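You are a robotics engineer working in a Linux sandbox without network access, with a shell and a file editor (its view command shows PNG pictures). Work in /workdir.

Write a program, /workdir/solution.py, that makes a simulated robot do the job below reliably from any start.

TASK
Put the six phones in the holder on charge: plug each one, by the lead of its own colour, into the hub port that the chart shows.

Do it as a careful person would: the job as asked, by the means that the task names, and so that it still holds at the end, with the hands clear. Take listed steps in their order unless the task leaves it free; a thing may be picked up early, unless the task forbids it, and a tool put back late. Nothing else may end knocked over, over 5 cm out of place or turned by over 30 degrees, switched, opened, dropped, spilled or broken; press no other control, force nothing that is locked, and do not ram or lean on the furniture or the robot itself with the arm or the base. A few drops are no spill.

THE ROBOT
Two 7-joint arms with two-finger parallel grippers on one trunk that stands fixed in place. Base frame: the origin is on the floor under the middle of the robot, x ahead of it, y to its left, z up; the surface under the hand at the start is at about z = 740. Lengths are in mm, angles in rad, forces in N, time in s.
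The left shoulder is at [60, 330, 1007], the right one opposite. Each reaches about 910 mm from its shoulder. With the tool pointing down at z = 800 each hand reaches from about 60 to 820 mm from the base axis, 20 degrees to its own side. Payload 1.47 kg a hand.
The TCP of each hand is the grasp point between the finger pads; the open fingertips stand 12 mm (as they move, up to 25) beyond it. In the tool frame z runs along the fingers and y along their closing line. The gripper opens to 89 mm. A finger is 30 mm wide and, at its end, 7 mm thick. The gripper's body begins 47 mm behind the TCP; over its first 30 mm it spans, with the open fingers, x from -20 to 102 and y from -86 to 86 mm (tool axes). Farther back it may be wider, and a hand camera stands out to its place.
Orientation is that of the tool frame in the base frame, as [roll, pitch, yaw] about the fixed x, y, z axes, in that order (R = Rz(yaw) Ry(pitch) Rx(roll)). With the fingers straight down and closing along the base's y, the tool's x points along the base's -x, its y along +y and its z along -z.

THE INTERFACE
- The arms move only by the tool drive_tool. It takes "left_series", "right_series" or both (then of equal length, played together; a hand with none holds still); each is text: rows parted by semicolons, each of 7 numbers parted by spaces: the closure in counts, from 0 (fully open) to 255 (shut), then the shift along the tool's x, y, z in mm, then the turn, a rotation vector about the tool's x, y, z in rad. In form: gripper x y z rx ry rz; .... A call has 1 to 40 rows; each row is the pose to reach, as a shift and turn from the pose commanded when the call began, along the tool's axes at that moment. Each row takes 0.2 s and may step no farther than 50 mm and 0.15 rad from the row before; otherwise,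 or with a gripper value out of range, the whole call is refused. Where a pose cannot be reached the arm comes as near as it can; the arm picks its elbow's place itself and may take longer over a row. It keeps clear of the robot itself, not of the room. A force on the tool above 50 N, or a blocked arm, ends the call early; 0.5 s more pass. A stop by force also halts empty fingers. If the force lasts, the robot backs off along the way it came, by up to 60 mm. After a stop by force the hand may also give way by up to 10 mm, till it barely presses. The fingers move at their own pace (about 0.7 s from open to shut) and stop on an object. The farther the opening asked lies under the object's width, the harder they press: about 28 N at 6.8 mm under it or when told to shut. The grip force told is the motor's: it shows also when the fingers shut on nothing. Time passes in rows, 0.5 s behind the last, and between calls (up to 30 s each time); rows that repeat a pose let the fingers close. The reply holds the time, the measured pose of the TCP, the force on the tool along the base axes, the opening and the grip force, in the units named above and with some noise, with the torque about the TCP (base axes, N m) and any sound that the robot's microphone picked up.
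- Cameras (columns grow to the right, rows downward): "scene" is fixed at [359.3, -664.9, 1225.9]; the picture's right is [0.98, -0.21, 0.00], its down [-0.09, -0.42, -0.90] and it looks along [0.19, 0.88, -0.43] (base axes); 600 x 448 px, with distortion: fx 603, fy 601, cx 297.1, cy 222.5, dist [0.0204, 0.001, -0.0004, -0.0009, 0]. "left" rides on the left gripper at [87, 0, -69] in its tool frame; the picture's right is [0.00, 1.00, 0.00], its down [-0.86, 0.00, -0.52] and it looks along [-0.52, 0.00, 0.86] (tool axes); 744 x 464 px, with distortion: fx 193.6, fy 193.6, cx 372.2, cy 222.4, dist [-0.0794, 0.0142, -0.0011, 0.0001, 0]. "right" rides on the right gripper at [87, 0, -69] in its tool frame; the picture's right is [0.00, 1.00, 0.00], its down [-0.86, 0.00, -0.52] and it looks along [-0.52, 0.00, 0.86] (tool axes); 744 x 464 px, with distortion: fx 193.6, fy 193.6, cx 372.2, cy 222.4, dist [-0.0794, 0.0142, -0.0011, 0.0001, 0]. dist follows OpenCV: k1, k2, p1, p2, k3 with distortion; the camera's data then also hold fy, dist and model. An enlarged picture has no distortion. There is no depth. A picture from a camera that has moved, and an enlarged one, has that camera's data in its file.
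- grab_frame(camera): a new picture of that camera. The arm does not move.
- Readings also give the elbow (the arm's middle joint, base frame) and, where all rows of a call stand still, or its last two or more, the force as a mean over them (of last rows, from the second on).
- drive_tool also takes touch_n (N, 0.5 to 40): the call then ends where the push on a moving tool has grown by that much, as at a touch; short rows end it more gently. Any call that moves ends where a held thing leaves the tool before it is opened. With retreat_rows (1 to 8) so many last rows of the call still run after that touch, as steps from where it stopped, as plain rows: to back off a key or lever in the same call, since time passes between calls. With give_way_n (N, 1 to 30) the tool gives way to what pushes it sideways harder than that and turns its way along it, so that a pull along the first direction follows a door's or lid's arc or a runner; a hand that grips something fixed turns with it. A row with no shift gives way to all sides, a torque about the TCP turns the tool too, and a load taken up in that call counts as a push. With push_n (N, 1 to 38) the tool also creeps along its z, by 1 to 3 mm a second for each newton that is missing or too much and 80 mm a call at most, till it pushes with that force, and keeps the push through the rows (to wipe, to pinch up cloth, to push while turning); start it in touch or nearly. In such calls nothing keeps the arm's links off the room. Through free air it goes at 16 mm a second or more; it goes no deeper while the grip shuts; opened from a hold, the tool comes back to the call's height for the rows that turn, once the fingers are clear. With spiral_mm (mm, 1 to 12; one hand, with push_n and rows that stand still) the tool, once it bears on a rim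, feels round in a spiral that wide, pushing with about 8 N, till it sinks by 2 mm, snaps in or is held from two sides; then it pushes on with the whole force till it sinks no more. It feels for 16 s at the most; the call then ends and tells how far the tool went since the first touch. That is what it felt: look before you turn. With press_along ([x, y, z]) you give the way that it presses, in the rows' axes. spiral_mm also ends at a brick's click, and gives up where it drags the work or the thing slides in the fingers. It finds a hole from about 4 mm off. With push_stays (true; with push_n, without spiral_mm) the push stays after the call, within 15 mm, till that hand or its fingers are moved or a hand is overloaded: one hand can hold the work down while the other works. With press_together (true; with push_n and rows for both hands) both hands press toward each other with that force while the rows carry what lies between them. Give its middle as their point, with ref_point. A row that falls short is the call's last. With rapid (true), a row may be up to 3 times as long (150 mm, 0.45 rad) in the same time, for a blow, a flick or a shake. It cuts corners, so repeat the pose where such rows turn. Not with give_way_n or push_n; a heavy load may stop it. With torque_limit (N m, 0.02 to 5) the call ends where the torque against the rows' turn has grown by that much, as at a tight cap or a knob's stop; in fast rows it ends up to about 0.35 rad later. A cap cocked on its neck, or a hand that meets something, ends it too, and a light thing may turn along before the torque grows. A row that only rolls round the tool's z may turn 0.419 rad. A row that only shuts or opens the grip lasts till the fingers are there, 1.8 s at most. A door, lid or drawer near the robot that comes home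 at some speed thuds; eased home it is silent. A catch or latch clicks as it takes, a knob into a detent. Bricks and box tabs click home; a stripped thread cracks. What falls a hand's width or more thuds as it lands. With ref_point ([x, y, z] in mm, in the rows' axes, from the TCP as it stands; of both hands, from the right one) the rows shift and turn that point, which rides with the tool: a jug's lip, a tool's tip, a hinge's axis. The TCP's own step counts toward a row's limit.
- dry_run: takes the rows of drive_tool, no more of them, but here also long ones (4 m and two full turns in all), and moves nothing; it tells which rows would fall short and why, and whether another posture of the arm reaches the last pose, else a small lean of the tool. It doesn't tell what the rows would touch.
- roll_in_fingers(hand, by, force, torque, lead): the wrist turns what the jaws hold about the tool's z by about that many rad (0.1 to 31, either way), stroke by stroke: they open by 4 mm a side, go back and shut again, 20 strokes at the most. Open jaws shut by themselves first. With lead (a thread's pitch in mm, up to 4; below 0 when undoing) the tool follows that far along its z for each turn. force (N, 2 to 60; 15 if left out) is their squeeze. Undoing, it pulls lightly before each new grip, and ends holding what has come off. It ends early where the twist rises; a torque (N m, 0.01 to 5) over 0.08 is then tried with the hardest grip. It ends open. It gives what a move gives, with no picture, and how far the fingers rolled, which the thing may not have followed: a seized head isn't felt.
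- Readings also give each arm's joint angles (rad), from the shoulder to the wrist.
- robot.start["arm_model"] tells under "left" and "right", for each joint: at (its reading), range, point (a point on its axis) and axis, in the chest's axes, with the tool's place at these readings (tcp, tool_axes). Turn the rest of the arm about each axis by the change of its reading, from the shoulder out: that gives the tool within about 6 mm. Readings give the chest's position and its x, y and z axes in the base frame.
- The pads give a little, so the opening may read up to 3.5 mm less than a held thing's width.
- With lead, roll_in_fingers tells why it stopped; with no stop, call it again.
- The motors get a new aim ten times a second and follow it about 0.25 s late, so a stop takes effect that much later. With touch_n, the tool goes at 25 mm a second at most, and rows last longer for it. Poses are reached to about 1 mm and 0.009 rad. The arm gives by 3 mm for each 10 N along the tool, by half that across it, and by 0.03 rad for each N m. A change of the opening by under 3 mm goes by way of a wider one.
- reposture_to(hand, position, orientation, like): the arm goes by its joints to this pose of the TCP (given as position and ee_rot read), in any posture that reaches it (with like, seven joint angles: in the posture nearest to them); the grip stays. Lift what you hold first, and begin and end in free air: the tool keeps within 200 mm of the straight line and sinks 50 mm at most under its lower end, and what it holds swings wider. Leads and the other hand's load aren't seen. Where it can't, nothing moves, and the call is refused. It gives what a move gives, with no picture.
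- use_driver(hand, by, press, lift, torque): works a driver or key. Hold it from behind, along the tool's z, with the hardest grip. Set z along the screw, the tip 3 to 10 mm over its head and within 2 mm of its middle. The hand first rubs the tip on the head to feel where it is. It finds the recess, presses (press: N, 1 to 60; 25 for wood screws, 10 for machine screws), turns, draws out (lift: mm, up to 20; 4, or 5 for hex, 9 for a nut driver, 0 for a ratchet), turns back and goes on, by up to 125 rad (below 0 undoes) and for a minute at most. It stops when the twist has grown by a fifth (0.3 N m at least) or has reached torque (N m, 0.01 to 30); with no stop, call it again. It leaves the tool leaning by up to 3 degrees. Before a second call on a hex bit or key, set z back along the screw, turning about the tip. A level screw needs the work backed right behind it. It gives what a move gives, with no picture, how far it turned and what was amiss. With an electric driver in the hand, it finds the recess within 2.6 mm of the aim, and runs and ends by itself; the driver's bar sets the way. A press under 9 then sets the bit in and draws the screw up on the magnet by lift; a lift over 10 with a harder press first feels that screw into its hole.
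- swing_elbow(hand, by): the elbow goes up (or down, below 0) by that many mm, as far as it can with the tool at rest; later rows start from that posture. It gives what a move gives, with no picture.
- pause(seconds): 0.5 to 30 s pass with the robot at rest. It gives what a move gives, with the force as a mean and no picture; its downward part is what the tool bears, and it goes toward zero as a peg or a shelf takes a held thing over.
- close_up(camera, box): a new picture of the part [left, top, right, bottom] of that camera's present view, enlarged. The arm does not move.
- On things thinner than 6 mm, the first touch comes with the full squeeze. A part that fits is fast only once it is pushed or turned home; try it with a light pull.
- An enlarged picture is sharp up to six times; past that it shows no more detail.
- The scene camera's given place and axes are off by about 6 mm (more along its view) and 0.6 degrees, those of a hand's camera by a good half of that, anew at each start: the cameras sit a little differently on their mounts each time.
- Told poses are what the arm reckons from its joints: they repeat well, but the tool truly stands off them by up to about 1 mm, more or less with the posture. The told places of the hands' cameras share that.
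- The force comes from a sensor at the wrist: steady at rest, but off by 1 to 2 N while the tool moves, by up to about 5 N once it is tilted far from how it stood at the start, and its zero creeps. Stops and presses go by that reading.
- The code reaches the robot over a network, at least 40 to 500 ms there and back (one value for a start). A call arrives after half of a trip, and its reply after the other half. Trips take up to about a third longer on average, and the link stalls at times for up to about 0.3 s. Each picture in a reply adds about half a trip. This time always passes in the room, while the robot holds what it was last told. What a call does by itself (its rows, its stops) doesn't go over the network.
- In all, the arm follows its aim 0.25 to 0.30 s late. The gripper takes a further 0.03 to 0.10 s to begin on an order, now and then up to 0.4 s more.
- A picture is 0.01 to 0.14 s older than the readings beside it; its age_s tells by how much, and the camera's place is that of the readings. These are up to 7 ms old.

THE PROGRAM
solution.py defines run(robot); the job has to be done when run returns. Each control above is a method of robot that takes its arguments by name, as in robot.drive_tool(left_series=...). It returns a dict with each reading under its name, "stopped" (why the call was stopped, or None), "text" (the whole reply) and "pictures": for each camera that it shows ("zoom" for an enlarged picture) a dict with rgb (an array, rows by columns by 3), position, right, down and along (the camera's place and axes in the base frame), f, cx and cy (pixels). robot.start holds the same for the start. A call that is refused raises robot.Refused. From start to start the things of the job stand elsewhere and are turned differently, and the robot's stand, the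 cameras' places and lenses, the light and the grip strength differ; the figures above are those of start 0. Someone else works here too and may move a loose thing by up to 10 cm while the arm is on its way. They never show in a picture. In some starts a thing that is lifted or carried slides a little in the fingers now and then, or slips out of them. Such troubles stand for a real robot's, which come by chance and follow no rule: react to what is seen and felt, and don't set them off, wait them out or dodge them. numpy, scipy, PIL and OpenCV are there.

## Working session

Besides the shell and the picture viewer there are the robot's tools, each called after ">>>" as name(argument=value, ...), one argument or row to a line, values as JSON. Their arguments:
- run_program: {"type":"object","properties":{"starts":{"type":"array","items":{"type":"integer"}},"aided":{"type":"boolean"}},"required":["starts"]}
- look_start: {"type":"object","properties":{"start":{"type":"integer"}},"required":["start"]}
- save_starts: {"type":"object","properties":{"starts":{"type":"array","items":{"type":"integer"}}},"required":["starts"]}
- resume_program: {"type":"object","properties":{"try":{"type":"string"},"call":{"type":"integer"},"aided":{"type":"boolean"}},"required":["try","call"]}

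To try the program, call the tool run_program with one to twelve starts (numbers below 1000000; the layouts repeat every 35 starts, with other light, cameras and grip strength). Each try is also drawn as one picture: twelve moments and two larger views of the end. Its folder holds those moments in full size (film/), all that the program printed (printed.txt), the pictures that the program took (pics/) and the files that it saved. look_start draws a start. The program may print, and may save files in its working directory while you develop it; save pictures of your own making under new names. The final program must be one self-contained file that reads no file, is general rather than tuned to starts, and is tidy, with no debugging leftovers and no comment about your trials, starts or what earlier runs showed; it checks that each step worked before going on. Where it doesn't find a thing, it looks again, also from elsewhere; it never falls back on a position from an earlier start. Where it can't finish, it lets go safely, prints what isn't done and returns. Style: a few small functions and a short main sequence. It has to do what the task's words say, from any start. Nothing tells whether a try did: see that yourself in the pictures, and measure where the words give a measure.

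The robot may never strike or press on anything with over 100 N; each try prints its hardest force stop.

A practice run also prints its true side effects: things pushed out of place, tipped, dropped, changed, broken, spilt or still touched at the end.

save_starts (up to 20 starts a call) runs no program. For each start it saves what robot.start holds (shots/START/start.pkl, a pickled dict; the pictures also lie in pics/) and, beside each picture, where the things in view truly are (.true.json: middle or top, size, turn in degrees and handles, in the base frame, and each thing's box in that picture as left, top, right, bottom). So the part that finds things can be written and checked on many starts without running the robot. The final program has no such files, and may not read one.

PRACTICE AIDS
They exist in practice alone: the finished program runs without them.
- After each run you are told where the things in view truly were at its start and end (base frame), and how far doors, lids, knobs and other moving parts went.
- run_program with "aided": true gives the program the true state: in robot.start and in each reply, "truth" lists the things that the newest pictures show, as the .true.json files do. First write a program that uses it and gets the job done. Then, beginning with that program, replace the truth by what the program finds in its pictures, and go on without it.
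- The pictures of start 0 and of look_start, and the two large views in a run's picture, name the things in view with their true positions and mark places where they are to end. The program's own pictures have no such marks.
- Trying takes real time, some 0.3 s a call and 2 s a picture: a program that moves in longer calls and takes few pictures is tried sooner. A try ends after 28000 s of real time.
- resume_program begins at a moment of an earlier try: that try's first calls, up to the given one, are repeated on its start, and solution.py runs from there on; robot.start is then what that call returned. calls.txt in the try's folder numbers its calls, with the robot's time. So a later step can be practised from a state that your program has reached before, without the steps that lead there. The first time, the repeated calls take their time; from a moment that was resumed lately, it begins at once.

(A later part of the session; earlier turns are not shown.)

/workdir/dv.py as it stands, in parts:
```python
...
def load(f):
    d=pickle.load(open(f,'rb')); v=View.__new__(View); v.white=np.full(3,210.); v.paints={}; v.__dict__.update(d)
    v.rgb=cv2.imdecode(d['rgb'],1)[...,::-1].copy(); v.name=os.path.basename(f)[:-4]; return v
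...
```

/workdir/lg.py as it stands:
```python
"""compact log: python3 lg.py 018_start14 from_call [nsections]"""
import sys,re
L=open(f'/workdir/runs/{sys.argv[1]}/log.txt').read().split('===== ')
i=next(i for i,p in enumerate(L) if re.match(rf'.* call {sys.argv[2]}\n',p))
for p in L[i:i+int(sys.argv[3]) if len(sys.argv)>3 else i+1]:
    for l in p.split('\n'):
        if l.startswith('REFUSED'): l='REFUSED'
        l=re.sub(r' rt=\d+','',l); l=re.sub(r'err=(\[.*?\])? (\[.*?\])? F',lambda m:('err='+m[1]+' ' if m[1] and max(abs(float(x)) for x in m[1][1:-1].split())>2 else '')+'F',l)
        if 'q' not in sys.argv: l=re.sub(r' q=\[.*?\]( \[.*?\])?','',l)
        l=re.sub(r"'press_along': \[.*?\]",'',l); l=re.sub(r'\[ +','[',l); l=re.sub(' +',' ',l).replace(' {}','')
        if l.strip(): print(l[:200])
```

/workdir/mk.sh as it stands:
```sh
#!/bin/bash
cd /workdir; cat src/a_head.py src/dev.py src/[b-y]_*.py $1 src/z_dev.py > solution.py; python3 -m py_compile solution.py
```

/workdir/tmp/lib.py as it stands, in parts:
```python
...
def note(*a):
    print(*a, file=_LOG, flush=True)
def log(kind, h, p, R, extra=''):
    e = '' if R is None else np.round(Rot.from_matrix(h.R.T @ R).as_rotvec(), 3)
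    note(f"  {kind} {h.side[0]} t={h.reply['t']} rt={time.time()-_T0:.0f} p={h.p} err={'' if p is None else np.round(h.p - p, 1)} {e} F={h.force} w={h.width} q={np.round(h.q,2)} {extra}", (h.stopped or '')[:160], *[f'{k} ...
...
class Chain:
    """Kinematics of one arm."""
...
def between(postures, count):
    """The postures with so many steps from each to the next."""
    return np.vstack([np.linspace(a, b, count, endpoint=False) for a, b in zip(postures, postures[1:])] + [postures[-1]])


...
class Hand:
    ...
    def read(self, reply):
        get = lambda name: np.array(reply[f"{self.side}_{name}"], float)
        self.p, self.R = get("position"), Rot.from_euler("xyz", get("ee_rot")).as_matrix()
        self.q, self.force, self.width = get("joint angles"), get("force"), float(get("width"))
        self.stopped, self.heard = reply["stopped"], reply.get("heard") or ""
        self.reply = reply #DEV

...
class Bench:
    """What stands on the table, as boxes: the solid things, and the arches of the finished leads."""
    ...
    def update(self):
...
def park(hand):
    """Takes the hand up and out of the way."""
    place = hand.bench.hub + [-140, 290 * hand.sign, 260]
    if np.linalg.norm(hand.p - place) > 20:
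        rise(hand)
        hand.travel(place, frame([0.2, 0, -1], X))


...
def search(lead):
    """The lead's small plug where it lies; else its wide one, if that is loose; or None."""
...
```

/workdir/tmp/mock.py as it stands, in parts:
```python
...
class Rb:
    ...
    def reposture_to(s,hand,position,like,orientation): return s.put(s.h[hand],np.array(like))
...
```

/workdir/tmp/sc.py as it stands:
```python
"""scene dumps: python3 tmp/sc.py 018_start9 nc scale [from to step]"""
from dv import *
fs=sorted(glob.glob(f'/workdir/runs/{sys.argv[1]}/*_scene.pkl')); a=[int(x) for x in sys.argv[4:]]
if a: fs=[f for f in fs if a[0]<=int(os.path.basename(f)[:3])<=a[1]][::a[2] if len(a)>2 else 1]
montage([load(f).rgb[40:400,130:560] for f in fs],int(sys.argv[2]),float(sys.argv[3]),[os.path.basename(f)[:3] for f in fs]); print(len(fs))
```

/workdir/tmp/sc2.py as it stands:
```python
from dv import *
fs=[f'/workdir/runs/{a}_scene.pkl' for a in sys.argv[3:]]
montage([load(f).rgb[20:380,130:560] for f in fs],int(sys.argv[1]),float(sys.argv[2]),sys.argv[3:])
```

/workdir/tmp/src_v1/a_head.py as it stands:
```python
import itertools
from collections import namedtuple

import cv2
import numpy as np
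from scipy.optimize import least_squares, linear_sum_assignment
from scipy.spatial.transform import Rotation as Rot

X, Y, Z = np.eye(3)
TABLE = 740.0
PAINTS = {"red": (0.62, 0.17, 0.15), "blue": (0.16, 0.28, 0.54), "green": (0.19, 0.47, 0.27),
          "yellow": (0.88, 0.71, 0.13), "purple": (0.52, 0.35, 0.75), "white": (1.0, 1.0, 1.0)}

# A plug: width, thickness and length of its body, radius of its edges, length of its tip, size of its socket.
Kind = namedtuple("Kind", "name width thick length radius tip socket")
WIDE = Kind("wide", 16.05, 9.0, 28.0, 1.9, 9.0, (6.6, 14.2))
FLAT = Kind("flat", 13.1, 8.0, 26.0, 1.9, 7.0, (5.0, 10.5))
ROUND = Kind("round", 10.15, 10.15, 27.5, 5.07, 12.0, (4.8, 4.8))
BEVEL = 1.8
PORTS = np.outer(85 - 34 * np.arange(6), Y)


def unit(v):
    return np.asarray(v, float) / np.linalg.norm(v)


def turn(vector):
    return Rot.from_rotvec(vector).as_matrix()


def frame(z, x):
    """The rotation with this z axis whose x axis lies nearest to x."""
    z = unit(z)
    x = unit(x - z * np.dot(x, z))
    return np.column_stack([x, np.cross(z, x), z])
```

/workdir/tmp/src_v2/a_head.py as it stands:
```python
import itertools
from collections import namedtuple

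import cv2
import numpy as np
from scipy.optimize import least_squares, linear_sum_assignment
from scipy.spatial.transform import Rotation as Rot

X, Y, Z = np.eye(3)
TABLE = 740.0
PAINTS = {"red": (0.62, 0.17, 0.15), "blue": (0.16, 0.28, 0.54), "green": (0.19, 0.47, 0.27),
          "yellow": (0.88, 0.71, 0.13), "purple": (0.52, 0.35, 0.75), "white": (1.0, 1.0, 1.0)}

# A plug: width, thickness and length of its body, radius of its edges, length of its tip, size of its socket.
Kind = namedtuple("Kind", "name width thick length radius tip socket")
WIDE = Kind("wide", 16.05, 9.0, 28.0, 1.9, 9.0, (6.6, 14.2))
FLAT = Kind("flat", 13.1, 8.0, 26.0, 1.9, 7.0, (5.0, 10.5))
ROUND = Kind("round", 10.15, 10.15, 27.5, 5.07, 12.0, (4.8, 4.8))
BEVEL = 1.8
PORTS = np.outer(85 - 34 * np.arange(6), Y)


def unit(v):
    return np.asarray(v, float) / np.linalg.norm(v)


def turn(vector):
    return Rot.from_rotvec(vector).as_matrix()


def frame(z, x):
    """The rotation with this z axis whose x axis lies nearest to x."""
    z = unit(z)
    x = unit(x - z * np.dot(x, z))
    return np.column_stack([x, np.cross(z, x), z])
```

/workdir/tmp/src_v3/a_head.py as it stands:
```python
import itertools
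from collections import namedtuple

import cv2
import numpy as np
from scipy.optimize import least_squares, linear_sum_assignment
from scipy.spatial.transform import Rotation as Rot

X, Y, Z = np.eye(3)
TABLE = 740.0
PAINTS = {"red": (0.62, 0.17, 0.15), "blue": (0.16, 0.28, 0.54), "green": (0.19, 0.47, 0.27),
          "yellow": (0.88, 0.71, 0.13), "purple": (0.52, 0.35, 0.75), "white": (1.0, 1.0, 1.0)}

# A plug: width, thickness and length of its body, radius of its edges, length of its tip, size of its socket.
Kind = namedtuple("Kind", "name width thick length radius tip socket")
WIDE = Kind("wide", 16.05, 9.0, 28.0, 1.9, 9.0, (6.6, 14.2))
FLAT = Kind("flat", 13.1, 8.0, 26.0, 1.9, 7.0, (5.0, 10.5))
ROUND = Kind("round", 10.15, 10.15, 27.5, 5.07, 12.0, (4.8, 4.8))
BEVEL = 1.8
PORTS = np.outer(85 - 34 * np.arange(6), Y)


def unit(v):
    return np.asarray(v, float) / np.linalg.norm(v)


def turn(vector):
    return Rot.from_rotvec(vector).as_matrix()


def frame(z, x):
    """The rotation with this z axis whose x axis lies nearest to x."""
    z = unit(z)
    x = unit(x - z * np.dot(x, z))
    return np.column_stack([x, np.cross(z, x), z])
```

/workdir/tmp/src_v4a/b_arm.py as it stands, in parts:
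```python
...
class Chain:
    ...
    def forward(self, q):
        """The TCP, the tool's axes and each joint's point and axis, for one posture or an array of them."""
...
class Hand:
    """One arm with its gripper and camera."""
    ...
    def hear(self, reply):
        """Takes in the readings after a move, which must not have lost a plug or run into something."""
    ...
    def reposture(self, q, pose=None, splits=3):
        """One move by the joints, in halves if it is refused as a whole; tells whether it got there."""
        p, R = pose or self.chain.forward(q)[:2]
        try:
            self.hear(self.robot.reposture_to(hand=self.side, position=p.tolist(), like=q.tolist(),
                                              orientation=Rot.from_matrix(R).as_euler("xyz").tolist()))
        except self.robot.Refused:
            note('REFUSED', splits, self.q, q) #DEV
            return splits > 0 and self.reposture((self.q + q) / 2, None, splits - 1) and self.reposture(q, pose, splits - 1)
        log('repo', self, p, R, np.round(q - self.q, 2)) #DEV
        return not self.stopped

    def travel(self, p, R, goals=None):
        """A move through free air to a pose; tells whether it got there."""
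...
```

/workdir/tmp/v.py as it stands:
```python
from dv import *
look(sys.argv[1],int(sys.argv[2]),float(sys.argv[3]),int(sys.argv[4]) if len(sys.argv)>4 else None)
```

View /workdir/tmp/a.png

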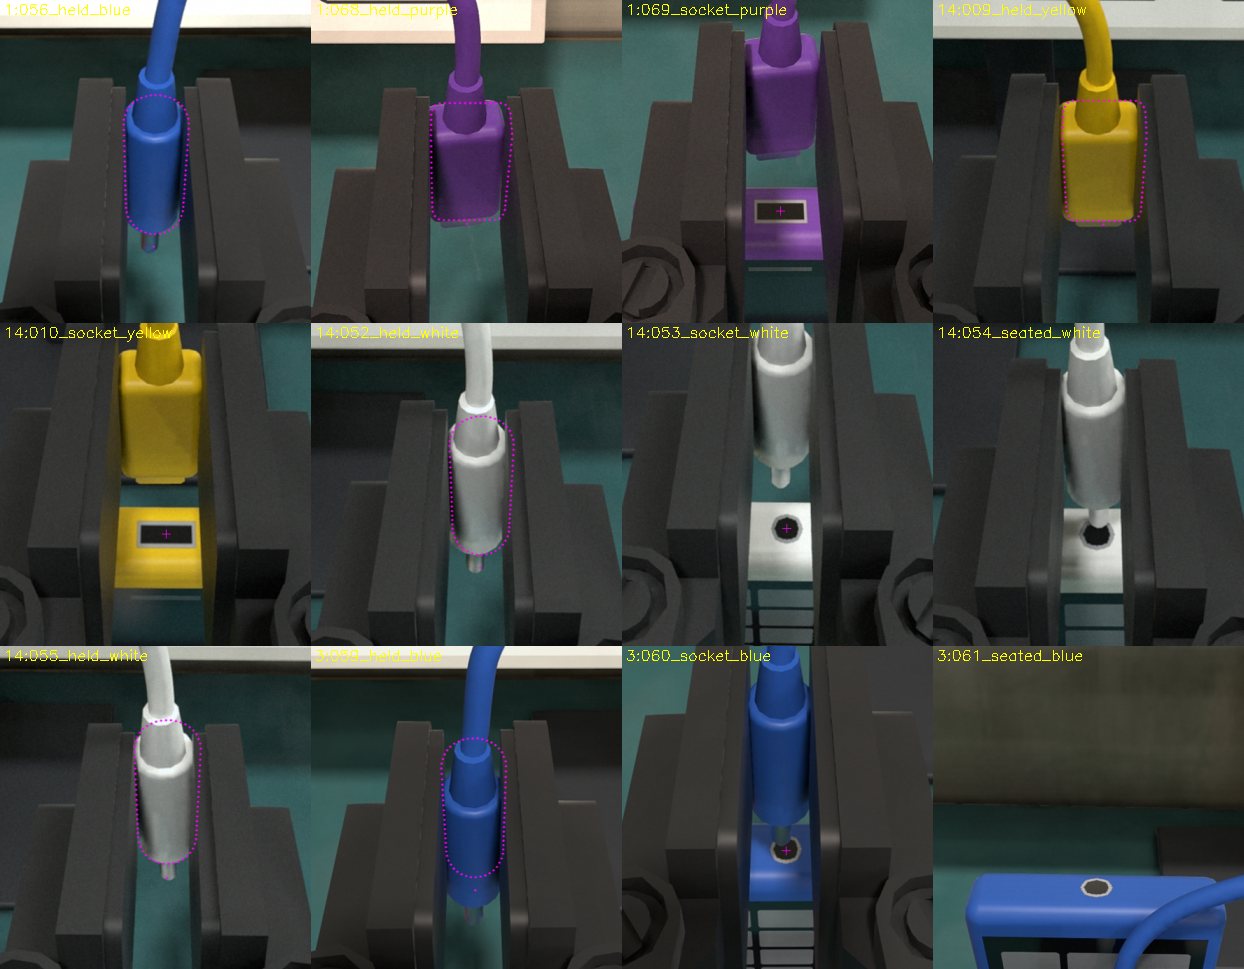

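```bash
cd /workdir && cat > tmp/pr.py <<'E'
import sys,glob,re
for d in sorted(glob.glob(f'/workdir/runs/{sys.argv[1]}_start*')):
    L=open(d+'/log.txt').read().split('\n'); row=[]
    for i,l in enumerate(L):
        if l.startswith('SEAT'):
            m=re.match(r"SEAT the (\w+) lead's plug for the (\w+) (\S+) (\w*) ?\[?\[?(.*?)\]",l); h=next(x for x in L[i::-1] if x.startswith('held')); pe=re.findall(r'prior.*\[(.*)\]',h); mv=next(x for x in L[i::-1] if 'push_n' in x)
            t1=float(re.search(r't=(\S+)',mv)[1]); t0=float(re.search(r't=(\S+)',L[L.index(mv)-1])[1])
            ok=m[4]=='snap'
            if ok: row.append(f"{m[1][0]}{m[2][0]}:{m[3]}/{t1-t0:.0f}s")
            else: print('   FAIL',d[-7:],m[1],m[2],m[3],m[5],f'{t1-t0:.0f}s','prior',pe,mv.split('hand): ')[-1][:60],re.search(r'F=\[.*?\]',mv)[0])
    print(d[-7:],*row)
E
python3 tmp/pr.py 018 | grep -v "blue phone 7[48]"; python3 lg.py 018_start0 388 | tail -22 | cut -c1-150
```

```text
   FAIL _start0 purple hub 14.2 0.6, 0.7, -4.8 12s prior [] it sank and bears again, or is held from two sides; the comm F=[ 2.9  0.1 -0.2]
_start0 yh:9.5/9s yp:11.0/4s gh:10.1/4s gp:9.9/4s wh:8.9/3s bh:9.5/8s bp:16.2/4s ph:15.7/4s pp:9.6/4s rh:10.4/5s rp:11.1/4s
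   FAIL _start1 purple phone 58.2 -13.5, -4.6, -55.2 18s prior [] the arm was blocked (hand on something outside); the command F=[1.7 0.9 1.8]
_start1 yh:9.9/4s yp:10.7/4s gh:11.6/8s gp:6.7/7s bh:11.6/4s bp:14.6/4s ph:8.8/9s rh:9.6/4s rp:9.3/4s
   FAIL start14 yellow phone 1.0 -0.4, 1.1, 0.0 17s prior ['-0.3  0.3 -0.5']   move r t=157.3 rt=375 p=[534.   45.7 904.1] err=  F=[-1.1  F=[-1.1 -1.3  6. ]
   FAIL start14 white phone 2.9 -0.6, 0.2, -3.3 17s prior ['-0.  -0.5  0.7']   move r t=524.6 rt=1397 p=[534.2 -29.2 890.3] err=  F=[-3.5 F=[-3.5 -1.5  7.8]
   FAIL start14 white phone 16.9 2.9, -3.7, -14.1 18s prior ['-1.1  0.3 -2.7'] it sank and bears again, or is held from two sides; the comm F=[-2.   1.8  0.4]
   FAIL start14 white phone 10.3 -1.5, -1.1, -6.7 3s prior [' 4.5  0.3 -2.6'] it sank and bears again, or is held from two sides; the comm F=[-3.   1.   1.3]
start14 yh:10.0/4s yp:9.2/7s gh:10.1/8s gp:9.5/4s wh:8.5/10s bh:10.7/4s bp:16.8/5s ph:10.0/11s pp:13.8/11s rh:9.1/3s rp:9.8/4s
start26 yh:8.2/3s yp:10.4/4s wh:9.4/4s wp:19.0/6s bh:9.8/4s bp:15.9/4s ph:11.5/4s pp:10.1/4s rh:10.3/4s
   FAIL _start3 blue phone 70.4 -10.8, -2.9, -70.5 15s prior ['3.9 0.3 4.1'] it sank and bears again, or is held from two sides; the comm F=[-0.8 -1.3  1.1]
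   FAIL _start3 blue phone 77.7 -8.7, -2.6, -51.1 20s prior ['  6.3   0.4 -10.8']   move l t=751.5 rt=2369 p=[672.7 139.7 836.9] err=  F=[-0.9 F=[-0.9 -0.9 -0.7]
_start3 yh:10.6/10s yp:9.7/4s gh:11.1/5s gp:7.9/4s wh:9.3/4s wp:19.6/6s bh:9.4/5s ph:10.1/4s
_start9 yh:10.1/4s yp:8.8/4s gh:13.8/6s gp:9.9/4s wh:10.9/4s wp:16.3/5s bh:10.1/4s bp:17.0/5s ph:12.5/3s pp:9.1/4s rh:11.8/3s rp:9.7/4s
 move l t=593.4 p=[537.7 78.6 825.7] F=[2.4 0.2 -0.7] w=15.6 
socket [-0.4 -0.8 0. ] 0.9 
 move l t=594.4 p=[537.8 78. 814.5] F=[2.6 -0.2 -0.3] w=15.6 
 move l t=595.2 p=[536.9 78.2 811.2] F=[3. 0.5 -0.5] w=15.6 
 move l t=606.7 p=[539.7 79.1 795.5] F=[2.9 0.1 -0.2] w=15.6 {'push_n': 18, , 'spiral_mm': 4} stopped in row 3 (left hand): it sank and bears again, o
 press 18 [[0.6, 0.7, -4.8]] it sank and bears again, or is held from two sides; the comm
SEAT the purple lead's plug for the hub 14.2 [[0.6, 0.7, -4.8]] it sank and bears again, or is held from two sides; the comm
 move l t=607.9 p=[539.7 79.1 795.5] F=[2.7 0. -0.2] w=21.6 
 move l t=608.8 p=[539.4 79.3 798.9] F=[2.8 0.2 -0.2] w=21.6 
 move l t=609.6 p=[540.5 79. 800.3] F=[2.3 0.3 -0.4] w=21.6 
 move l t=610.8 p=[540.5 78.9 800.4] F=[2.5 0. -0.1] w=16.0 heard: snap
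AGAIN 16.0
 move l t=613.6 p=[540.5 78.8 798.6] F=[-6.9 7.1 25.6] w=15.6 {'push_n': 24, } 
 press 24 [] 
HEARD pop
 move l t=615.5 p=[538. 78.6 860.3] err=[0.5 0.6 -11.4] F=[2.5 0. -0.6] w=15.6 heard: pop
held 0.54 moved [0.8 -0. 1.1] 0.01 | prior 
 move l t=616.9 p=[538.5 77.7 829.9] F=[2.9 0.5 -0.7] w=15.6 
socket [0. -0.2 0. ] 0.59 HIDDEN
 move l t=618.3 p=[538.5 78. 846.1] F=[2.4 0.4 -0.2] w=15.6 
 move l t=619.5 p=[538.4 77.8 876.3] F=[2.5 0.6 -0.3] w=15.6 
SETBACK the plug does not go in
```

```bash
cd /workdir && export PYTHONPATH=$PYTHONPATH:/workdir:/workdir/tmp
python3 lg.py 018_start26 108 2 q | cut -c1-170 | uniq -c | cut -c5- | head -48; python3 tmp/v.py "018_start26/01[89]_* 018_start26/020_sc* 018_start26/02[2-4]_*" 3 0.6
```

```text
  1 green hand_over 0 180.1 call 108
  1  repo l t=183.8 p=[583.3 239.1 966.5] F=[-0.4 1.4 1.8] w=13.3 q=[-0.19 0.14 0.74 2.25 1.59 -0.57 -0.32] [-0.02 0.01 0.02 -0. 0. -0.01 -0. ] 
  1 REFUSED
  1  repo l t=185.2 p=[594. 237.9 985.5] F=[-0.2 1.5 1.2] w=13.3 q=[-0.22 0.04 0.7 2.35 1.35 -0.41 -0.56] [0.06 0. -0.06 -0. 0.01 -0. -0.01] 
  1  repo l t=186.6 p=[588.3 235.3 993. ] F=[-0.7 1.6 1.4] w=13.3 q=[-0.25 -0.07 0.65 2.44 1.09 -0.25 -0.8 ] [0.11 0.01 -0.1 -0.01 0.03 -0.01 -0.02] 
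  1 REFUSED
  1  repo l t=188.0 p=[590.6 229. 1010.7] F=[-0.4 1.5 1.5] w=13.3 q=[-0.17 -0.14 0.5 2.46 0.84 -0.09 -1.06] [0. -0. -0. -0. 0. 0.01 -0. ] 
  1  repo l t=189.3 p=[581.3 231.7 1021.1] F=[-0.3 1.2 0.8] w=13.3 q=[-0.15 -0.21 0.4 2.46 0.66 0.09 -1.37] [0.07 0. -0.07 0.01 -0.06 -0.01 0.04] 
  1  repo l t=190.9 p=[567.8 233.4 1049.8] F=[-0.2 0.7 0.9] w=13.3 q=[0.01 -0.28 0.18 2.38 0.07 0.38 -1.84] [0.01 0. -0.01 0. -0.01 -0. 0. ] 
  1  repo l t=192.5 p=[556.9 240.9 1079.6] F=[0. 1.4 0.8] w=13.3 q=[0.2 -0.3 0.06 2.25 -0.47 0.67 -2.34] [-0.01 -0. 0.01 0. 0. -0. -0. ] 
  1  move l t=195.9 p=[556.3 241. 1239.9] F=[-0.1 1. 0.3] w=13.3 q=[0.25 -0.28 0.05 1.79 -0.35 1.08 -2.52] 
  1  move l t=199.3 p=[502.3 294. 1240.1] F=[-0.1 1.2 0.7] w=13.3 q=[0.24 -0.49 -0.03 1.97 -0.32 1.09 -2.61] 
  1  move r t=200.6 p=[354.2 -160.5 1034.9] F=[-0.1 -0.5 -0.1] w=49.9 q=[0.56 -0.62 0.02 2.45 -0.1 1.15 0.61] 
  1  repo r t=202.9 p=[343.4 44.4 969.6] F=[-0.3 -0.3 -0.1] w=49.9 q=[1.09 -0.03 0.13 2.2 -0.83 1.1 1.51] [0.08 0. -0.08 0. -0. 0. 0.01] 
  1 REFUSED
  1  repo r t=204.6 p=[360.2 138.8 940.5] F=[-0.7 -0.3 -0.6] w=49.9 q=[1.28 0.26 0.05 2.04 -1.25 1.1 1.96] [0.04 -0. -0.05 0. 0.01 -0.01 0. ] 
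  1 REFUSED
  1  repo r t=206.0 p=[351.1 193. 921.6] F=[-0.4 -0.4 -0.2] w=49.9 q=[1.42 0.41 -0.05 1.96 -1.45 1.09 2.19] [-0.01 0. 0.01 -0. -0.01 0. 0. ] 
  3 REFUSED
  1  repo r t=207.9 p=[344.6 212.8 881.2] F=[0. -0.3 -0.5] w=49.9 q=[1.75 0.56 -0.42 1.93 -1.42 0.93 2.3 ] [0.01 0. -0.01 -0. 0.01 -0.01 -0. ] 
  1 REFUSED
  1  repo r t=209.2 p=[338.8 228.5 883.3] F=[-0.4 -0.2 -0.1] w=49.9 q=[1.89 0.63 -0.57 1.9 -1.4 0.86 2.34] [0.03 0.01 -0.04 0. 0.01 -0.02 0.01] 
  1 REFUSED
  1  repo r t=210.4 p=[335. 238.4 889.9] F=[-0.1 -0.5 -0.2] w=49.9 q=[1.96 0.66 -0.65 1.9 -1.41 0.83 2.38] [0.03 0.01 -0.04 0. 0.03 -0.02 -0.01] 
  2 REFUSED
  1  repo r t=212.6 p=[333.9 233.1 860.8] F=[-0.1 -0.3 -0.5] w=49.9 q=[1.57 0.62 -0.17 1.88 -1.6 1.06 2.36] [0.02 0. -0.03 0. 0. -0.01 0.01] 
  1 REFUSED
  1  repo r t=214.0 p=[330.6 238.7 871.8] F=[-0.2 -0.3 -0.5] w=49.9 q=[1.39 0.6 0.06 1.88 -1.69 1.18 2.36] [0.02 0. -0.02 -0. 0.01 -0.01 0. ] 
  1 REFUSED
  1  repo r t=215.3 p=[331.4 242.5 883.8] F=[-0.1 -0.2 -0.5] w=49.9 q=[1.31 0.6 0.16 1.87 -1.73 1.23 2.35] [0. -0. 0. 0. -0. -0. 0.01] 
  1 REFUSED
  1 NOTRAVEL right [328.01 249.48 903.42] [0.24 0.25 0.94 0.06 -0.97 0.24 0.97 0. -0.25] 4
  1 SETBACK the station is out of reach
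  1  move r t=216.4 p=[330.3 242.7 884.7] err=[-1.1 0.2 -30.3] F=[-0.2 -0.3 -0.4] w=49.9 q=[1.31 0.6 0.16 1.88 -1.72 1.23 2.35] 
  1 green hand_over 1 216.4 call 129
  2 REFUSED
  1  repo l t=218.2 p=[502.4 294.2 1241.4] F=[-0.2 1.3 0.7] w=13.3 q=[0.24 -0.49 -0.03 1.96 -0.32 1.09 -2.61] [-0.02 -0. 0.01 0. 0.01 -0. -0. ] 
  1 REFUSED
  1  repo l t=219.3 p=[502.5 294.2 1241. ] F=[0. 1.4 0.7] w=13.3 q=[0.24 -0.49 -0.03 1.97 -0.32 1.09 -2.61] [-0.02 -0. 0.01 0. 0.01 -0. -0. ] 
  1 REFUSED
  1  repo l t=220.8 p=[502.4 294.1 1240.3] F=[0.1 1.5 0.9] w=13.3 q=[0.59 -0.51 -0.26 1.96 -0.5 1.15 -2.48] [0.01 0. -0.01 -0. -0.01 0. 0.01] 
  1  move l t=222.3 p=[502.3 294. 1240.2] F=[0.1 1.5 0.8] w=13.3 q=[0.58 -0.51 -0.25 1.96 -0.5 1.15 -2.48] 
  1  move l t=223.9 p=[502. 293.2 1239. ] F=[0.1 1.7 0.8] w=12.7 q=[0.58 -0.51 -0.25 1.96 -0.5 1.15 -2.48] 
  1  move r t=224.8 p=[330.4 242.8 885.7] F=[-0.4 -0.2 -0.5] w=49.9 q=[1.31 0.59 0.16 1.88 -1.72 1.23 2.35] 
  1  repo r t=226.2 p=[328.2 249.4 903.5] F=[-0.1 -0.1 -0.4] w=49.9 q=[1.53 0.55 -0.1 1.88 -1.66 1.1 2.42] [0.02 0. -0.03 0. 0.01 -0.02 0. ] 
  1 hang 226.2 None
  1 hang 228.4 (array([14.3, -7.3, -0.7]), array([-0.11, 0.29, 0.01]), np.float64(0.51), 'TRUE [489.0, 277.0, 811.0] yaw 112.0 tilt 2 z [787.0, 834.0] err [-34.7 -6.3 31.7]')
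  1 hang 230.5 (array([12.6, -7.6, 1.1]), array([-0.13, 0.3 , 0.01]), np.float64(0.51), 'TRUE [489.0, 277.0, 811.0] yaw 112.0 tilt 2 z [787.0, 834.0] err [-36.6 -6.6 33.4]')
```

View /workdir/tmp/a.png

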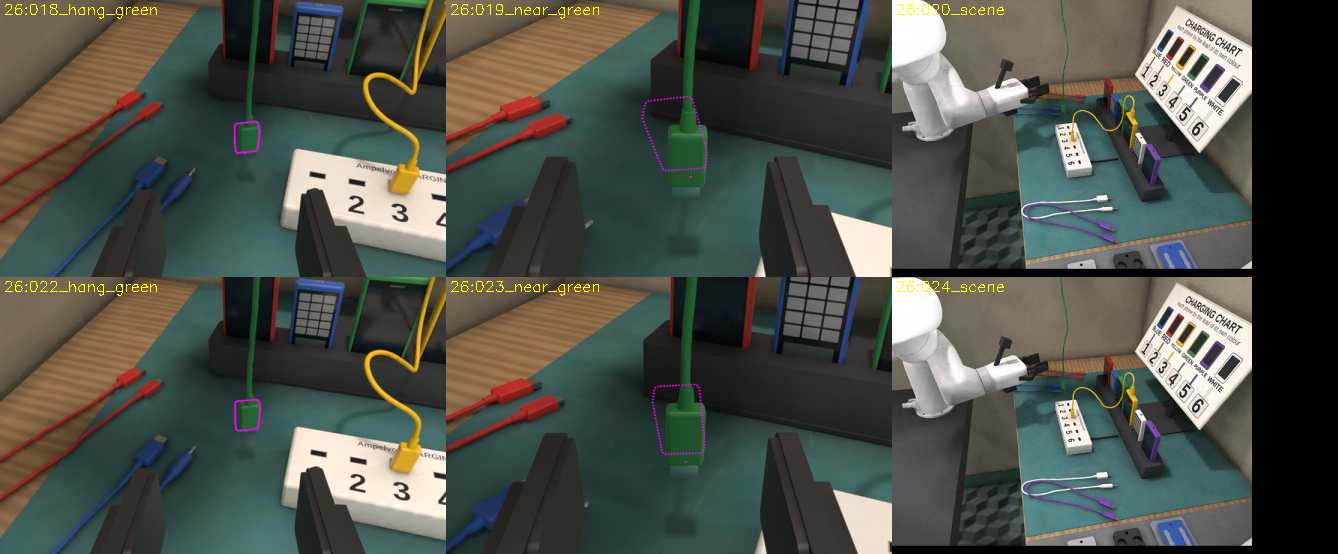

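```bash
cd /workdir && sed -n 108,135p runs/018_start26/calls.txt | cut -c1-260 | head -12; grep -i refus runs/018_start*/calls.txt | cut -c1-300 | head -3; grep -h REFUSED runs/018_start{26,9,14}/log.txt | awk '$2==3' | cut -c10-150 | head -30
```

```text
108 180.1 s drive_tool
109 183.8 s reposture_to
110 185.2 s reposture_to
111 186.6 s reposture_to
112 188.0 s reposture_to
113 189.3 s reposture_to
114 190.9 s reposture_to
115 192.5 s reposture_to
116 195.9 s drive_tool
117 199.3 s drive_tool
118 200.6 s drive_tool
119 202.9 s reposture_to
 [-0.19  0.14  0.74  2.25  1.59 -0.57 -0.32] [-0.14 -0.06  0.55  2.44  1.12 -0.26 -0.83]
 [-0.25 -0.07  0.65  2.44  1.09 -0.25 -0.8 ] [-0.08 -0.21  0.33  2.47  0.6   0.07 -1.33]
 [ 1.09 -0.03  0.13  2.2  -0.83  1.1   1.51] [ 1.55  0.55 -0.13  1.88 -1.65  1.08  2.42]
 [ 1.42  0.41 -0.05  1.96 -1.45  1.09  2.19] [ 2.1   0.72 -0.81  1.89 -1.37  0.75  2.4 ]
 [ 1.96  0.66 -0.65  1.9  -1.41  0.83  2.38] [ 1.23  0.59  0.26  1.88 -1.77  1.28  2.36]
 [ 0.24 -0.49 -0.03  1.97 -0.32  1.09 -2.61] [ 0.18 -0.49  0.01  1.97 -0.29  1.08 -2.63]
 [ 0.5   0.25 -0.97  1.92 -2.26 -0.78 -1.06] [ 0.48  0.64 -1.12  1.62 -2.4  -1.13 -0.8 ]
 [ 0.5   0.25 -0.97  1.92 -2.26 -0.78 -1.06] [-0.14 -0.02 -0.26  2.39 -1.52 -0.26  0.22]
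 [ 0.4   0.21 -0.86  1.98 -2.17 -0.71 -0.9 ] [ 0.04 -0.02 -0.42  2.39 -1.49 -0.23  0.35]
 [ 0.4   0.21 -0.86  1.98 -2.17 -0.71 -0.9 ] [ 0.28 -0.33 -0.65  2.58 -1.55 -0.07 -0.63]
 [ 0.4   0.08 -0.85  2.13 -2.01 -0.56 -0.84] [ 0.2  -0.38 -0.5   2.61 -1.33  0.06 -0.68]
 [ 0.41  0.02 -0.83  2.19 -1.93 -0.48 -0.81] [ 0.05 -0.39 -0.27  2.61 -1.1   0.17 -0.81]
 [-1.07 -0.39  1.38  2.64  1.29 -0.2   1.93] [-2.03  0.2   2.46  2.14  2.27 -0.9   1.09]
 [-0.2   0.09 -0.02  2.13  0.18  0.76  2.41] [ 0.38 -0.35 -0.51  2.28 -0.43  0.55 -2.76]
 [-0.72  0.3   1.25  1.92  2.52 -0.77  0.65] [-1.63  0.02  2.12  1.91  2.61 -0.75  0.82]
 [-1.99 -0.14  2.46  1.55  2.74 -1.02  0.89] [-0.98  0.09  1.7   1.94  2.16 -0.8   0.49]
 [ 0.55 -0.17 -0.1   2.3  -0.03  0.29 -1.49] [ 0.72  0.13 -0.11  2.36  0.51 -0.41 -0.91]
 [ 0.13 -0.1   0.35  2.41  0.26 -0.08 -1.19] [ 0.75  0.5  -0.04  2.3   0.79 -1.09 -0.23]
 [ 0.85 -0.24  0.09  2.05 -0.63  1.15 -1.74] [ 1.04  0.2  -0.05  2.24 -1.89  1.03  2.46]
 [ 0.1  -0.76  0.21  2.12 -0.18  1.22 -2.58] [ 0.01 -0.63 -0.08  2.02  0.51  1.43  2.1 ]
 [ 1.94  0.49 -1.79  2.31  0.83  1.28  1.72] [ 1.5  -0.01 -1.39  2.22  0.64  1.32  0.91]
 [-0.84 -0.64  0.75  2.66  0.66  0.86  2.42] [ 0.02 -0.91  0.01  2.69 -0.23  0.76 -2.74]
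```

```bash
cd /workdir && cat > tmp/x1.py <<'E'


def run(robot):
    bench = Bench()
    left, right = hands = [Hand(robot, side, bench) for side in ("left", "right")]
    left.other, right.other = right, left
    bench.hub = np.array([493, 130, 775.]); bench.update()
    def ask(h, q, **kw):
        q = np.array(q, float); p, R = h.chain.forward(q)[:2]
        try:
            h.hear(robot.reposture_to(hand=h.side, position=p.tolist(), orientation=Rot.from_matrix(R).as_euler("xyz").tolist(), **({'like': q.tolist()} if not kw else {})))
            note('ok', h.side, kw, q, np.round(h.q - q, 2)); return True
        except robot.Refused as e:
            note('NO', h.side, kw, q, str(e)[:400]); return False
    def go(h, q):
        q = np.array(q, float); note('go', h.travel(*h.chain.forward(q)[:2], [q]), h.q)
    park(right)
    go(left, [0.24, -0.49, -0.03, 1.97, -0.32, 1.09, -2.61])
    for q in ([0.18, -0.49, 0.01, 1.97, -0.29, 1.08, -2.63], left.q, left.q + 0.01, left.q - 0.01):
        ask(left, q)
    go(right, [1.42, 0.41, -0.05, 1.96, -1.45, 1.09, 2.19])
    for q in ([2.1, 0.72, -0.81, 1.89, -1.37, 0.75, 2.4], [1.55, 0.55, -0.13, 1.88, -1.65, 1.08, 2.42], [1.23, 0.59, 0.26, 1.88, -1.77, 1.28, 2.36]):
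        ask(right, q) or ask(right, q, free=1)
    park(right)
    go(left, [-0.19, 0.14, 0.74, 2.25, 1.59, -0.57, -0.32])
    for q in ([-0.14, -0.06, 0.55, 2.44, 1.12, -0.26, -0.83], [-0.08, -0.21, 0.33, 2.47, 0.6, 0.07, -1.33]):
        ask(left, q) or ask(left, q, free=1)
E
sed -i "s/        except self.robot.Refused:/        except self.robot.Refused as why: #DEV\n            note('REFUSED', splits, self.side, self.q, q, str(why)[:200]) #DEV\n            return splits > 0 and self.reposture((self.q + q) \/ 2, None, splits - 1) and self.reposture(q, pose, splits - 1) #DEV\n        except self.robot.Refused:/; /note('REFUSED', splits, self.q, q) #DEV/d" src/b_arm.py && ./mk.sh tmp/x1.py
```

```text
(no output)
```

>>> run_program(
  starts=[26],
)

```text
start 26: the program ran to its end; ended at 28 s after 21 calls; force stops 0; side effects: none; picture: runs/019_start26/film.png
truly, at the start (base frame, mm): red charging lead middle [473.0, 481.0, 741.0]; red wide plug middle [590.0, 452.0, 744.0], turned -112.0 degrees; red small plug middle [576.0, 419.0, 744.0], turned -112.0 degrees; blue charging lead middle [362.0, 387.0, 742.0]; blue wide plug middle [482.0, 376.0, 744.0], turned -104.0 degrees; blue small plug middle [477.0, 340.0, 745.0], turned -104.0 degrees; green charging lead middle [449.0, 266.0, 742.0]; green wide plug middle [569.0, 276.0, 744.0], turned -94.0 degrees; green small plug middle [566.0, 240.0, 744.0], turned -94.0 degrees; yellow charging lead middle [508.0, 1.0, 743.0]; yellow wide plug middle [601.0, 73.0, 744.0], turned -96.0 degrees; yellow small plug middle [597.0, 37.0, 744.0], turned -96.0 degrees; white charging lead middle [412.0, -78.0, 742.0]; white wide plug middle [529.0, -71.0, 744.0], turned -94.0 degrees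; white small plug middle [534.0, -106.0, 745.0], turned -98.0 degrees; purple charging lead middle [413.0, -108.0, 744.0]
truly, at the end (base frame, mm): red charging lead middle [473.0, 481.0, 741.0]; red wide plug middle [590.0, 452.0, 744.0], turned -112.0 degrees; red small plug middle [576.0, 419.0, 744.0], turned -112.0 degrees; blue charging lead middle [362.0, 387.0, 742.0]; blue wide plug middle [482.0, 376.0, 744.0], turned -104.0 degrees; blue small plug middle [477.0, 340.0, 745.0], turned -104.0 degrees; green charging lead middle [449.0, 266.0, 742.0]; green wide plug middle [569.0, 276.0, 744.0], turned -94.0 degrees; green small plug middle [566.0, 240.0, 744.0], turned -94.0 degrees; yellow charging lead middle [508.0, 1.0, 743.0]; yellow wide plug middle [601.0, 73.0, 744.0], turned -96.0 degrees; yellow small plug middle [597.0, 37.0, 744.0], turned -96.0 degrees; white charging lead middle [412.0, -78.0, 742.0]; white wide plug middle [529.0, -71.0, 744.0], turned -94.0 degrees; white small plug middle [534.0, -106.0, 745.0], turned -98.0 degrees; purple charging lead middle [413.0, -108.0, 744.0]
```

```bash
cd /workdir; grep -v "^  repo" runs/019_start26/log.txt | cut -c1-420
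```

```text
go True [ 0.25 -0.49 -0.04  1.97 -0.33  1.09 -2.6 ]
ok left {} [ 0.18 -0.49  0.01  1.97 -0.29  1.08 -2.63] [ 0.  0. -0. -0.  0.  0. -0.]
ok left {} [ 0.25 -0.49 -0.04  1.97 -0.33  1.09 -2.6 ] [ 0.01 -0.   -0.01  0.   -0.01  0.    0.  ]
ok left {} [ 0.26 -0.48 -0.03  1.98 -0.32  1.1  -2.59] [ 0.01 -0.   -0.01  0.   -0.01 -0.    0.  ]
ok left {} [ 0.24 -0.5  -0.05  1.96 -0.34  1.08 -2.61] [ 0.02  0.01 -0.01 -0.01 -0.01  0.01  0.  ]
go True [ 1.41  0.41 -0.04  1.96 -1.45  1.1   2.19]
NO right {} [ 2.1   0.72 -0.81  1.89 -1.37  0.75  2.4 ] it found no way there; nothing moved
NO right {'free': 1} [ 2.1   0.72 -0.81  1.89 -1.37  0.75  2.4 ] it found no way there; nothing moved
NO right {} [ 1.55  0.55 -0.13  1.88 -1.65  1.08  2.42] it found no way there; nothing moved
NO right {'free': 1} [ 1.55  0.55 -0.13  1.88 -1.65  1.08  2.42] it found no way there; nothing moved
NO right {} [ 1.23  0.59  0.26  1.88 -1.77  1.28  2.36] it found no way there; nothing moved
NO right {'free': 1} [ 1.23  0.59  0.26  1.88 -1.77  1.28  2.36] it found no way there; nothing moved
go True [-0.15  0.14  0.7   2.25  1.6  -0.57 -0.32]
ok left {} [-0.14 -0.06  0.55  2.44  1.12 -0.26 -0.83] [-0.07 -0.01  0.06  0.01 -0.05  0.    0.05]
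ok left {} [-0.08 -0.21  0.33  2.47  0.6   0.07 -1.33] [-0.05 -0.01  0.05  0.    0.01  0.   -0.  ]
END cpu 1 real 39
```

```bash
cd /workdir && export PYTHONPATH=$PYTHONPATH:/workdir:/workdir/tmp && python3 lg.py 018_start3 449 | tail -11 | cut -c1-130; python3 lg.py 018_start3 572 | grep -E "^(hang|near|width)" | sed 's/array//g; s/np.float64//' | cut -c1-150;  python3 lg.py 018_start3 643 | grep -E "^(hang|near|width)" | sed 's/array//g; s/np.float64//' | cut -c1-150; ls runs/018_start3 | sed -n '118,150p' | tr '\n' ' '; python3 tmp/v.py "018_start3/12[01]_* 018_start3/13[3-5]_h* 018_start3/14[1-3]_h*" 4 0.45
```

```text
grip Grip(back=0, way=1, lean=0.21, roll=0.24)
 move r t=874.5 p=[706.4 -253.5 814.7] F=[0.9 0.4 0.7] w=29.6 
close purple flat [732.2 -253. 744. ] yaw=-11 dip=0 roll=1 s=0.83 moved [2.4 -0.4 -3. ] 
 move r t=876.5 p=[708.5 -254.2 785.4] F=[0.7 0.4 0.6] w=19.6 
 move r t=878.7 p=[708.1 -253.8 771. ] err=[-0.3 0.1 5.5] F=[-0.1 0.2 1.3] w=19.6 {'touch_n': 3} stopped in row 7 (right hand): th
 move r t=879.6 p=[708.3 -253.8 771. ] F=[0.8 0.7 1. ] w=19.6 
touch 1.5
 move r t=881.2 p=[708.7 -254.3 772.4] F=[0.7 0. 2.9] w=0.0 
width 0.0
 move r t=883.4 p=[707.7 -254.4 921. ] F=[0.2 0.7 0.5] w=0.0 
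SETBACK the fingers missed the plug
hang 1091.0 (([12.6, 20.6, 13.4]), ([-0.25, -0.1 , 0.26]), (0.84), '')
hang 1093.3 (([12. , 20.4, 14.1]), ([-0.2 , -0.08, 0.27]), (0.81), '')
near 0.25 [-0.11 -0.35 0.34] 0.71 
width 15.2
hang 1223.1 (([-2.1, 7.4, 18.5]), ([-1.19, -0.06, -0.09]), (0.53), 'TRUE [538.0, 201.0, 823.0] yaw 98.0 tilt 3 z [799.0, 846.0] err [-45.5 -14.2 39.7]
hang 1225.2 (([-3.5, 7. , 19.7]), ([-1.22, -0.06, -0.1 ]), (0.53), 'TRUE [538.0, 201.0, 823.0] yaw 98.0 tilt 3 z [799.0, 846.0] err [-46.7 -14.7 40.9]
hang 1241.0 (([21.9, -44.9, 0.9]), ([1.55, 0.17, -0.12]), (0.63), 'TRUE [538.0, 134.0, 820.0] yaw 27.0 tilt 3 z [796.0, 843.0] err [-25.4 0.4 25. ]')
hang 1243.3 (([19.1, -50.3, 1. ]), ([-1.56, 0.1 , 0.14]), (0.62), 'TRUE [536.0, 128.0, 819.0] yaw 27.0 tilt 2 z [796.0, 843.0] err [-25.8 1.1 26.1]')
hang 1245.5 (([26.7, -53. , -7.3]), ([1.49, 0.17, -0.09]), (0.63), 'TRUE [535.0, 126.0, 819.0] yaw 27.0 tilt 2 z [796.0, 843.0] err [-17.5 0.5 17.8]')
hang 1247.7 (([25.8, -53.7, -6.7]), ([1.5 , 0.15, -0.07]), (0.66), 'TRUE [535.0, 126.0, 819.0] yaw 27.0 tilt 2 z [796.0, 843.0] err [-18.1 -0.1 18.4]'
hang 1262.4 None
hang 1264.7 None
hang 1266.9 None
hang 1269.1 None
hang 1271.2 None
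hang 1273.4 None
hang 1275.6 None
hang 1277.7 None
hang 1279.9 None
hang 1282.1 None
118_scene.pkl 119_hang_purple.pkl 120_hang_purple.pkl 121_near_purple.pkl 122_scene.pkl 123_search_red.pkl 124_close_red.pkl 125_scene.pkl 126_search_red.pkl 127_search_red.pkl 128_search_red.pkl 129_search_red.pkl 130_search_red.pkl 131_close_red.pkl 132_scene.pkl 133_hang_red.pkl 134_hang_red.pkl 135_hang_red.pkl 136_hang_red.pkl 137_hang_red.pkl 138_hang_red.pkl 139_hang_red.pkl 140_hang_red.pkl 141_hang_red.pkl 142_hang_red.pkl 143_hang_red.pkl 144_hang_red.pkl 145_hang_red.pkl 146_hang_red.pkl 147_hang_red.pkl 148_hang_red.pkl 149_scene.pkl 150_hang_red.pkl 
```

View /workdir/tmp/a.png

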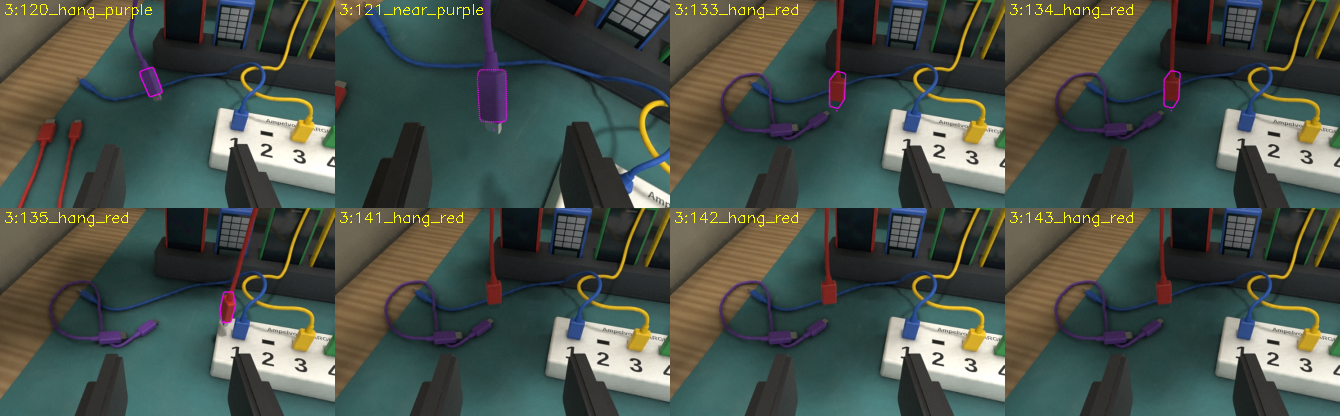

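```bash
cd /workdir && export PYTHONPATH=$PYTHONPATH:/workdir:/workdir/tmp
cat > tmp/g4.py <<'E'
from dv import *
import re
for d in sorted(glob.glob(f'/workdir/runs/{sys.argv[1]}_start*')):
    st=pickle.load(open('/workdir/shots/0/start.pkl','rb')); C={s[0]:Chain(st,s) for s in ('left','right')}; last={}; row=[]
    for part in open(d+'/log.txt').read().split('===== '):
        qs=[(m[0],np.array(m[1].split(),float)) for m in re.findall(r'^  (?:repo|move) (\w) .*? q=\[(.*?)\]',part,re.M)]
        if 'plug_in' in part[:20] and 'for the phone' in part or ('plug_in' in part[:20] and 'HIDDEN' in part and 'for the hub' not in part):
            s=qs[-1][0]; path=[last[s]]+[q for a,q in qs if a==s]; Q=between(np.array(path),8); R=C[s].forward(Q)[1]; k=np.abs(R[:,1,0]).argmax()
            if abs(R[k,1,0])>0.5: row.append(f"{part.split()[0][:3]}:{'in' if R[k,1,0]*(1 if s=='l' else -1)<0 else 'OUT'}({path[-1][4]:.1f},{path[-1][5]:.1f},{path[-1][6]:.1f})")
        for a,q in qs: last[a]=q
    print(d[-7:],*row)
E
python3 tmp/g4.py 018
```

```text
_start0 yel:in(1.2,-1.1,-0.7) gre:in(0.6,-1.2,-0.1) whi:in(1.1,-0.9,-0.6) whi:in(-0.4,0.8,-2.6) blu:OUT(0.4,-1.3,0.5) pur:in(0.8,-1.1,-0.3) red:in(0.1,1.1,-0.3)
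_start1 yel:in(1.0,-1.2,-0.3) gre:in(0.9,-1.1,-0.3) blu:in(0.6,-1.2,-0.1) pur:in(0.5,-1.3,-0.1) red:in(0.1,1.1,-0.1)
start14 yel:in(-1.9,1.2,2.5) gre:OUT(-2.2,1.1,2.8) whi:in(0.9,-1.3,-0.1) whi:in(1.2,-1.2,-0.3) blu:in(0.7,-1.6,0.1) pur:in(-2.1,0.9,2.6) red:in(0.5,1.7,-0.9)
start26 yel:in(1.2,-1.2,-0.6) whi:in(1.0,-1.3,-0.3) blu:OUT(0.3,-1.5,0.0) pur:in(0.9,-1.2,-0.2) red:in(0.1,-1.1,-0.0) red:in(-0.2,1.2,-0.1)
_start3 yel:in(0.9,-1.2,-0.3) gre:in(0.8,-1.2,-0.2) whi:in(0.7,-1.3,-0.1) blu:in(0.5,-1.1,-0.0) blu:in(-2.1,-1.2,-0.7)
_start9 yel:in(1.1,-1.2,-0.4) gre:OUT(0.8,-1.1,-0.2) whi:in(1.0,-1.3,-0.2) blu:in(0.5,-1.5,0.0) pur:in(0.8,-1.3,-0.1) red:in(0.0,1.2,-0.2)
```

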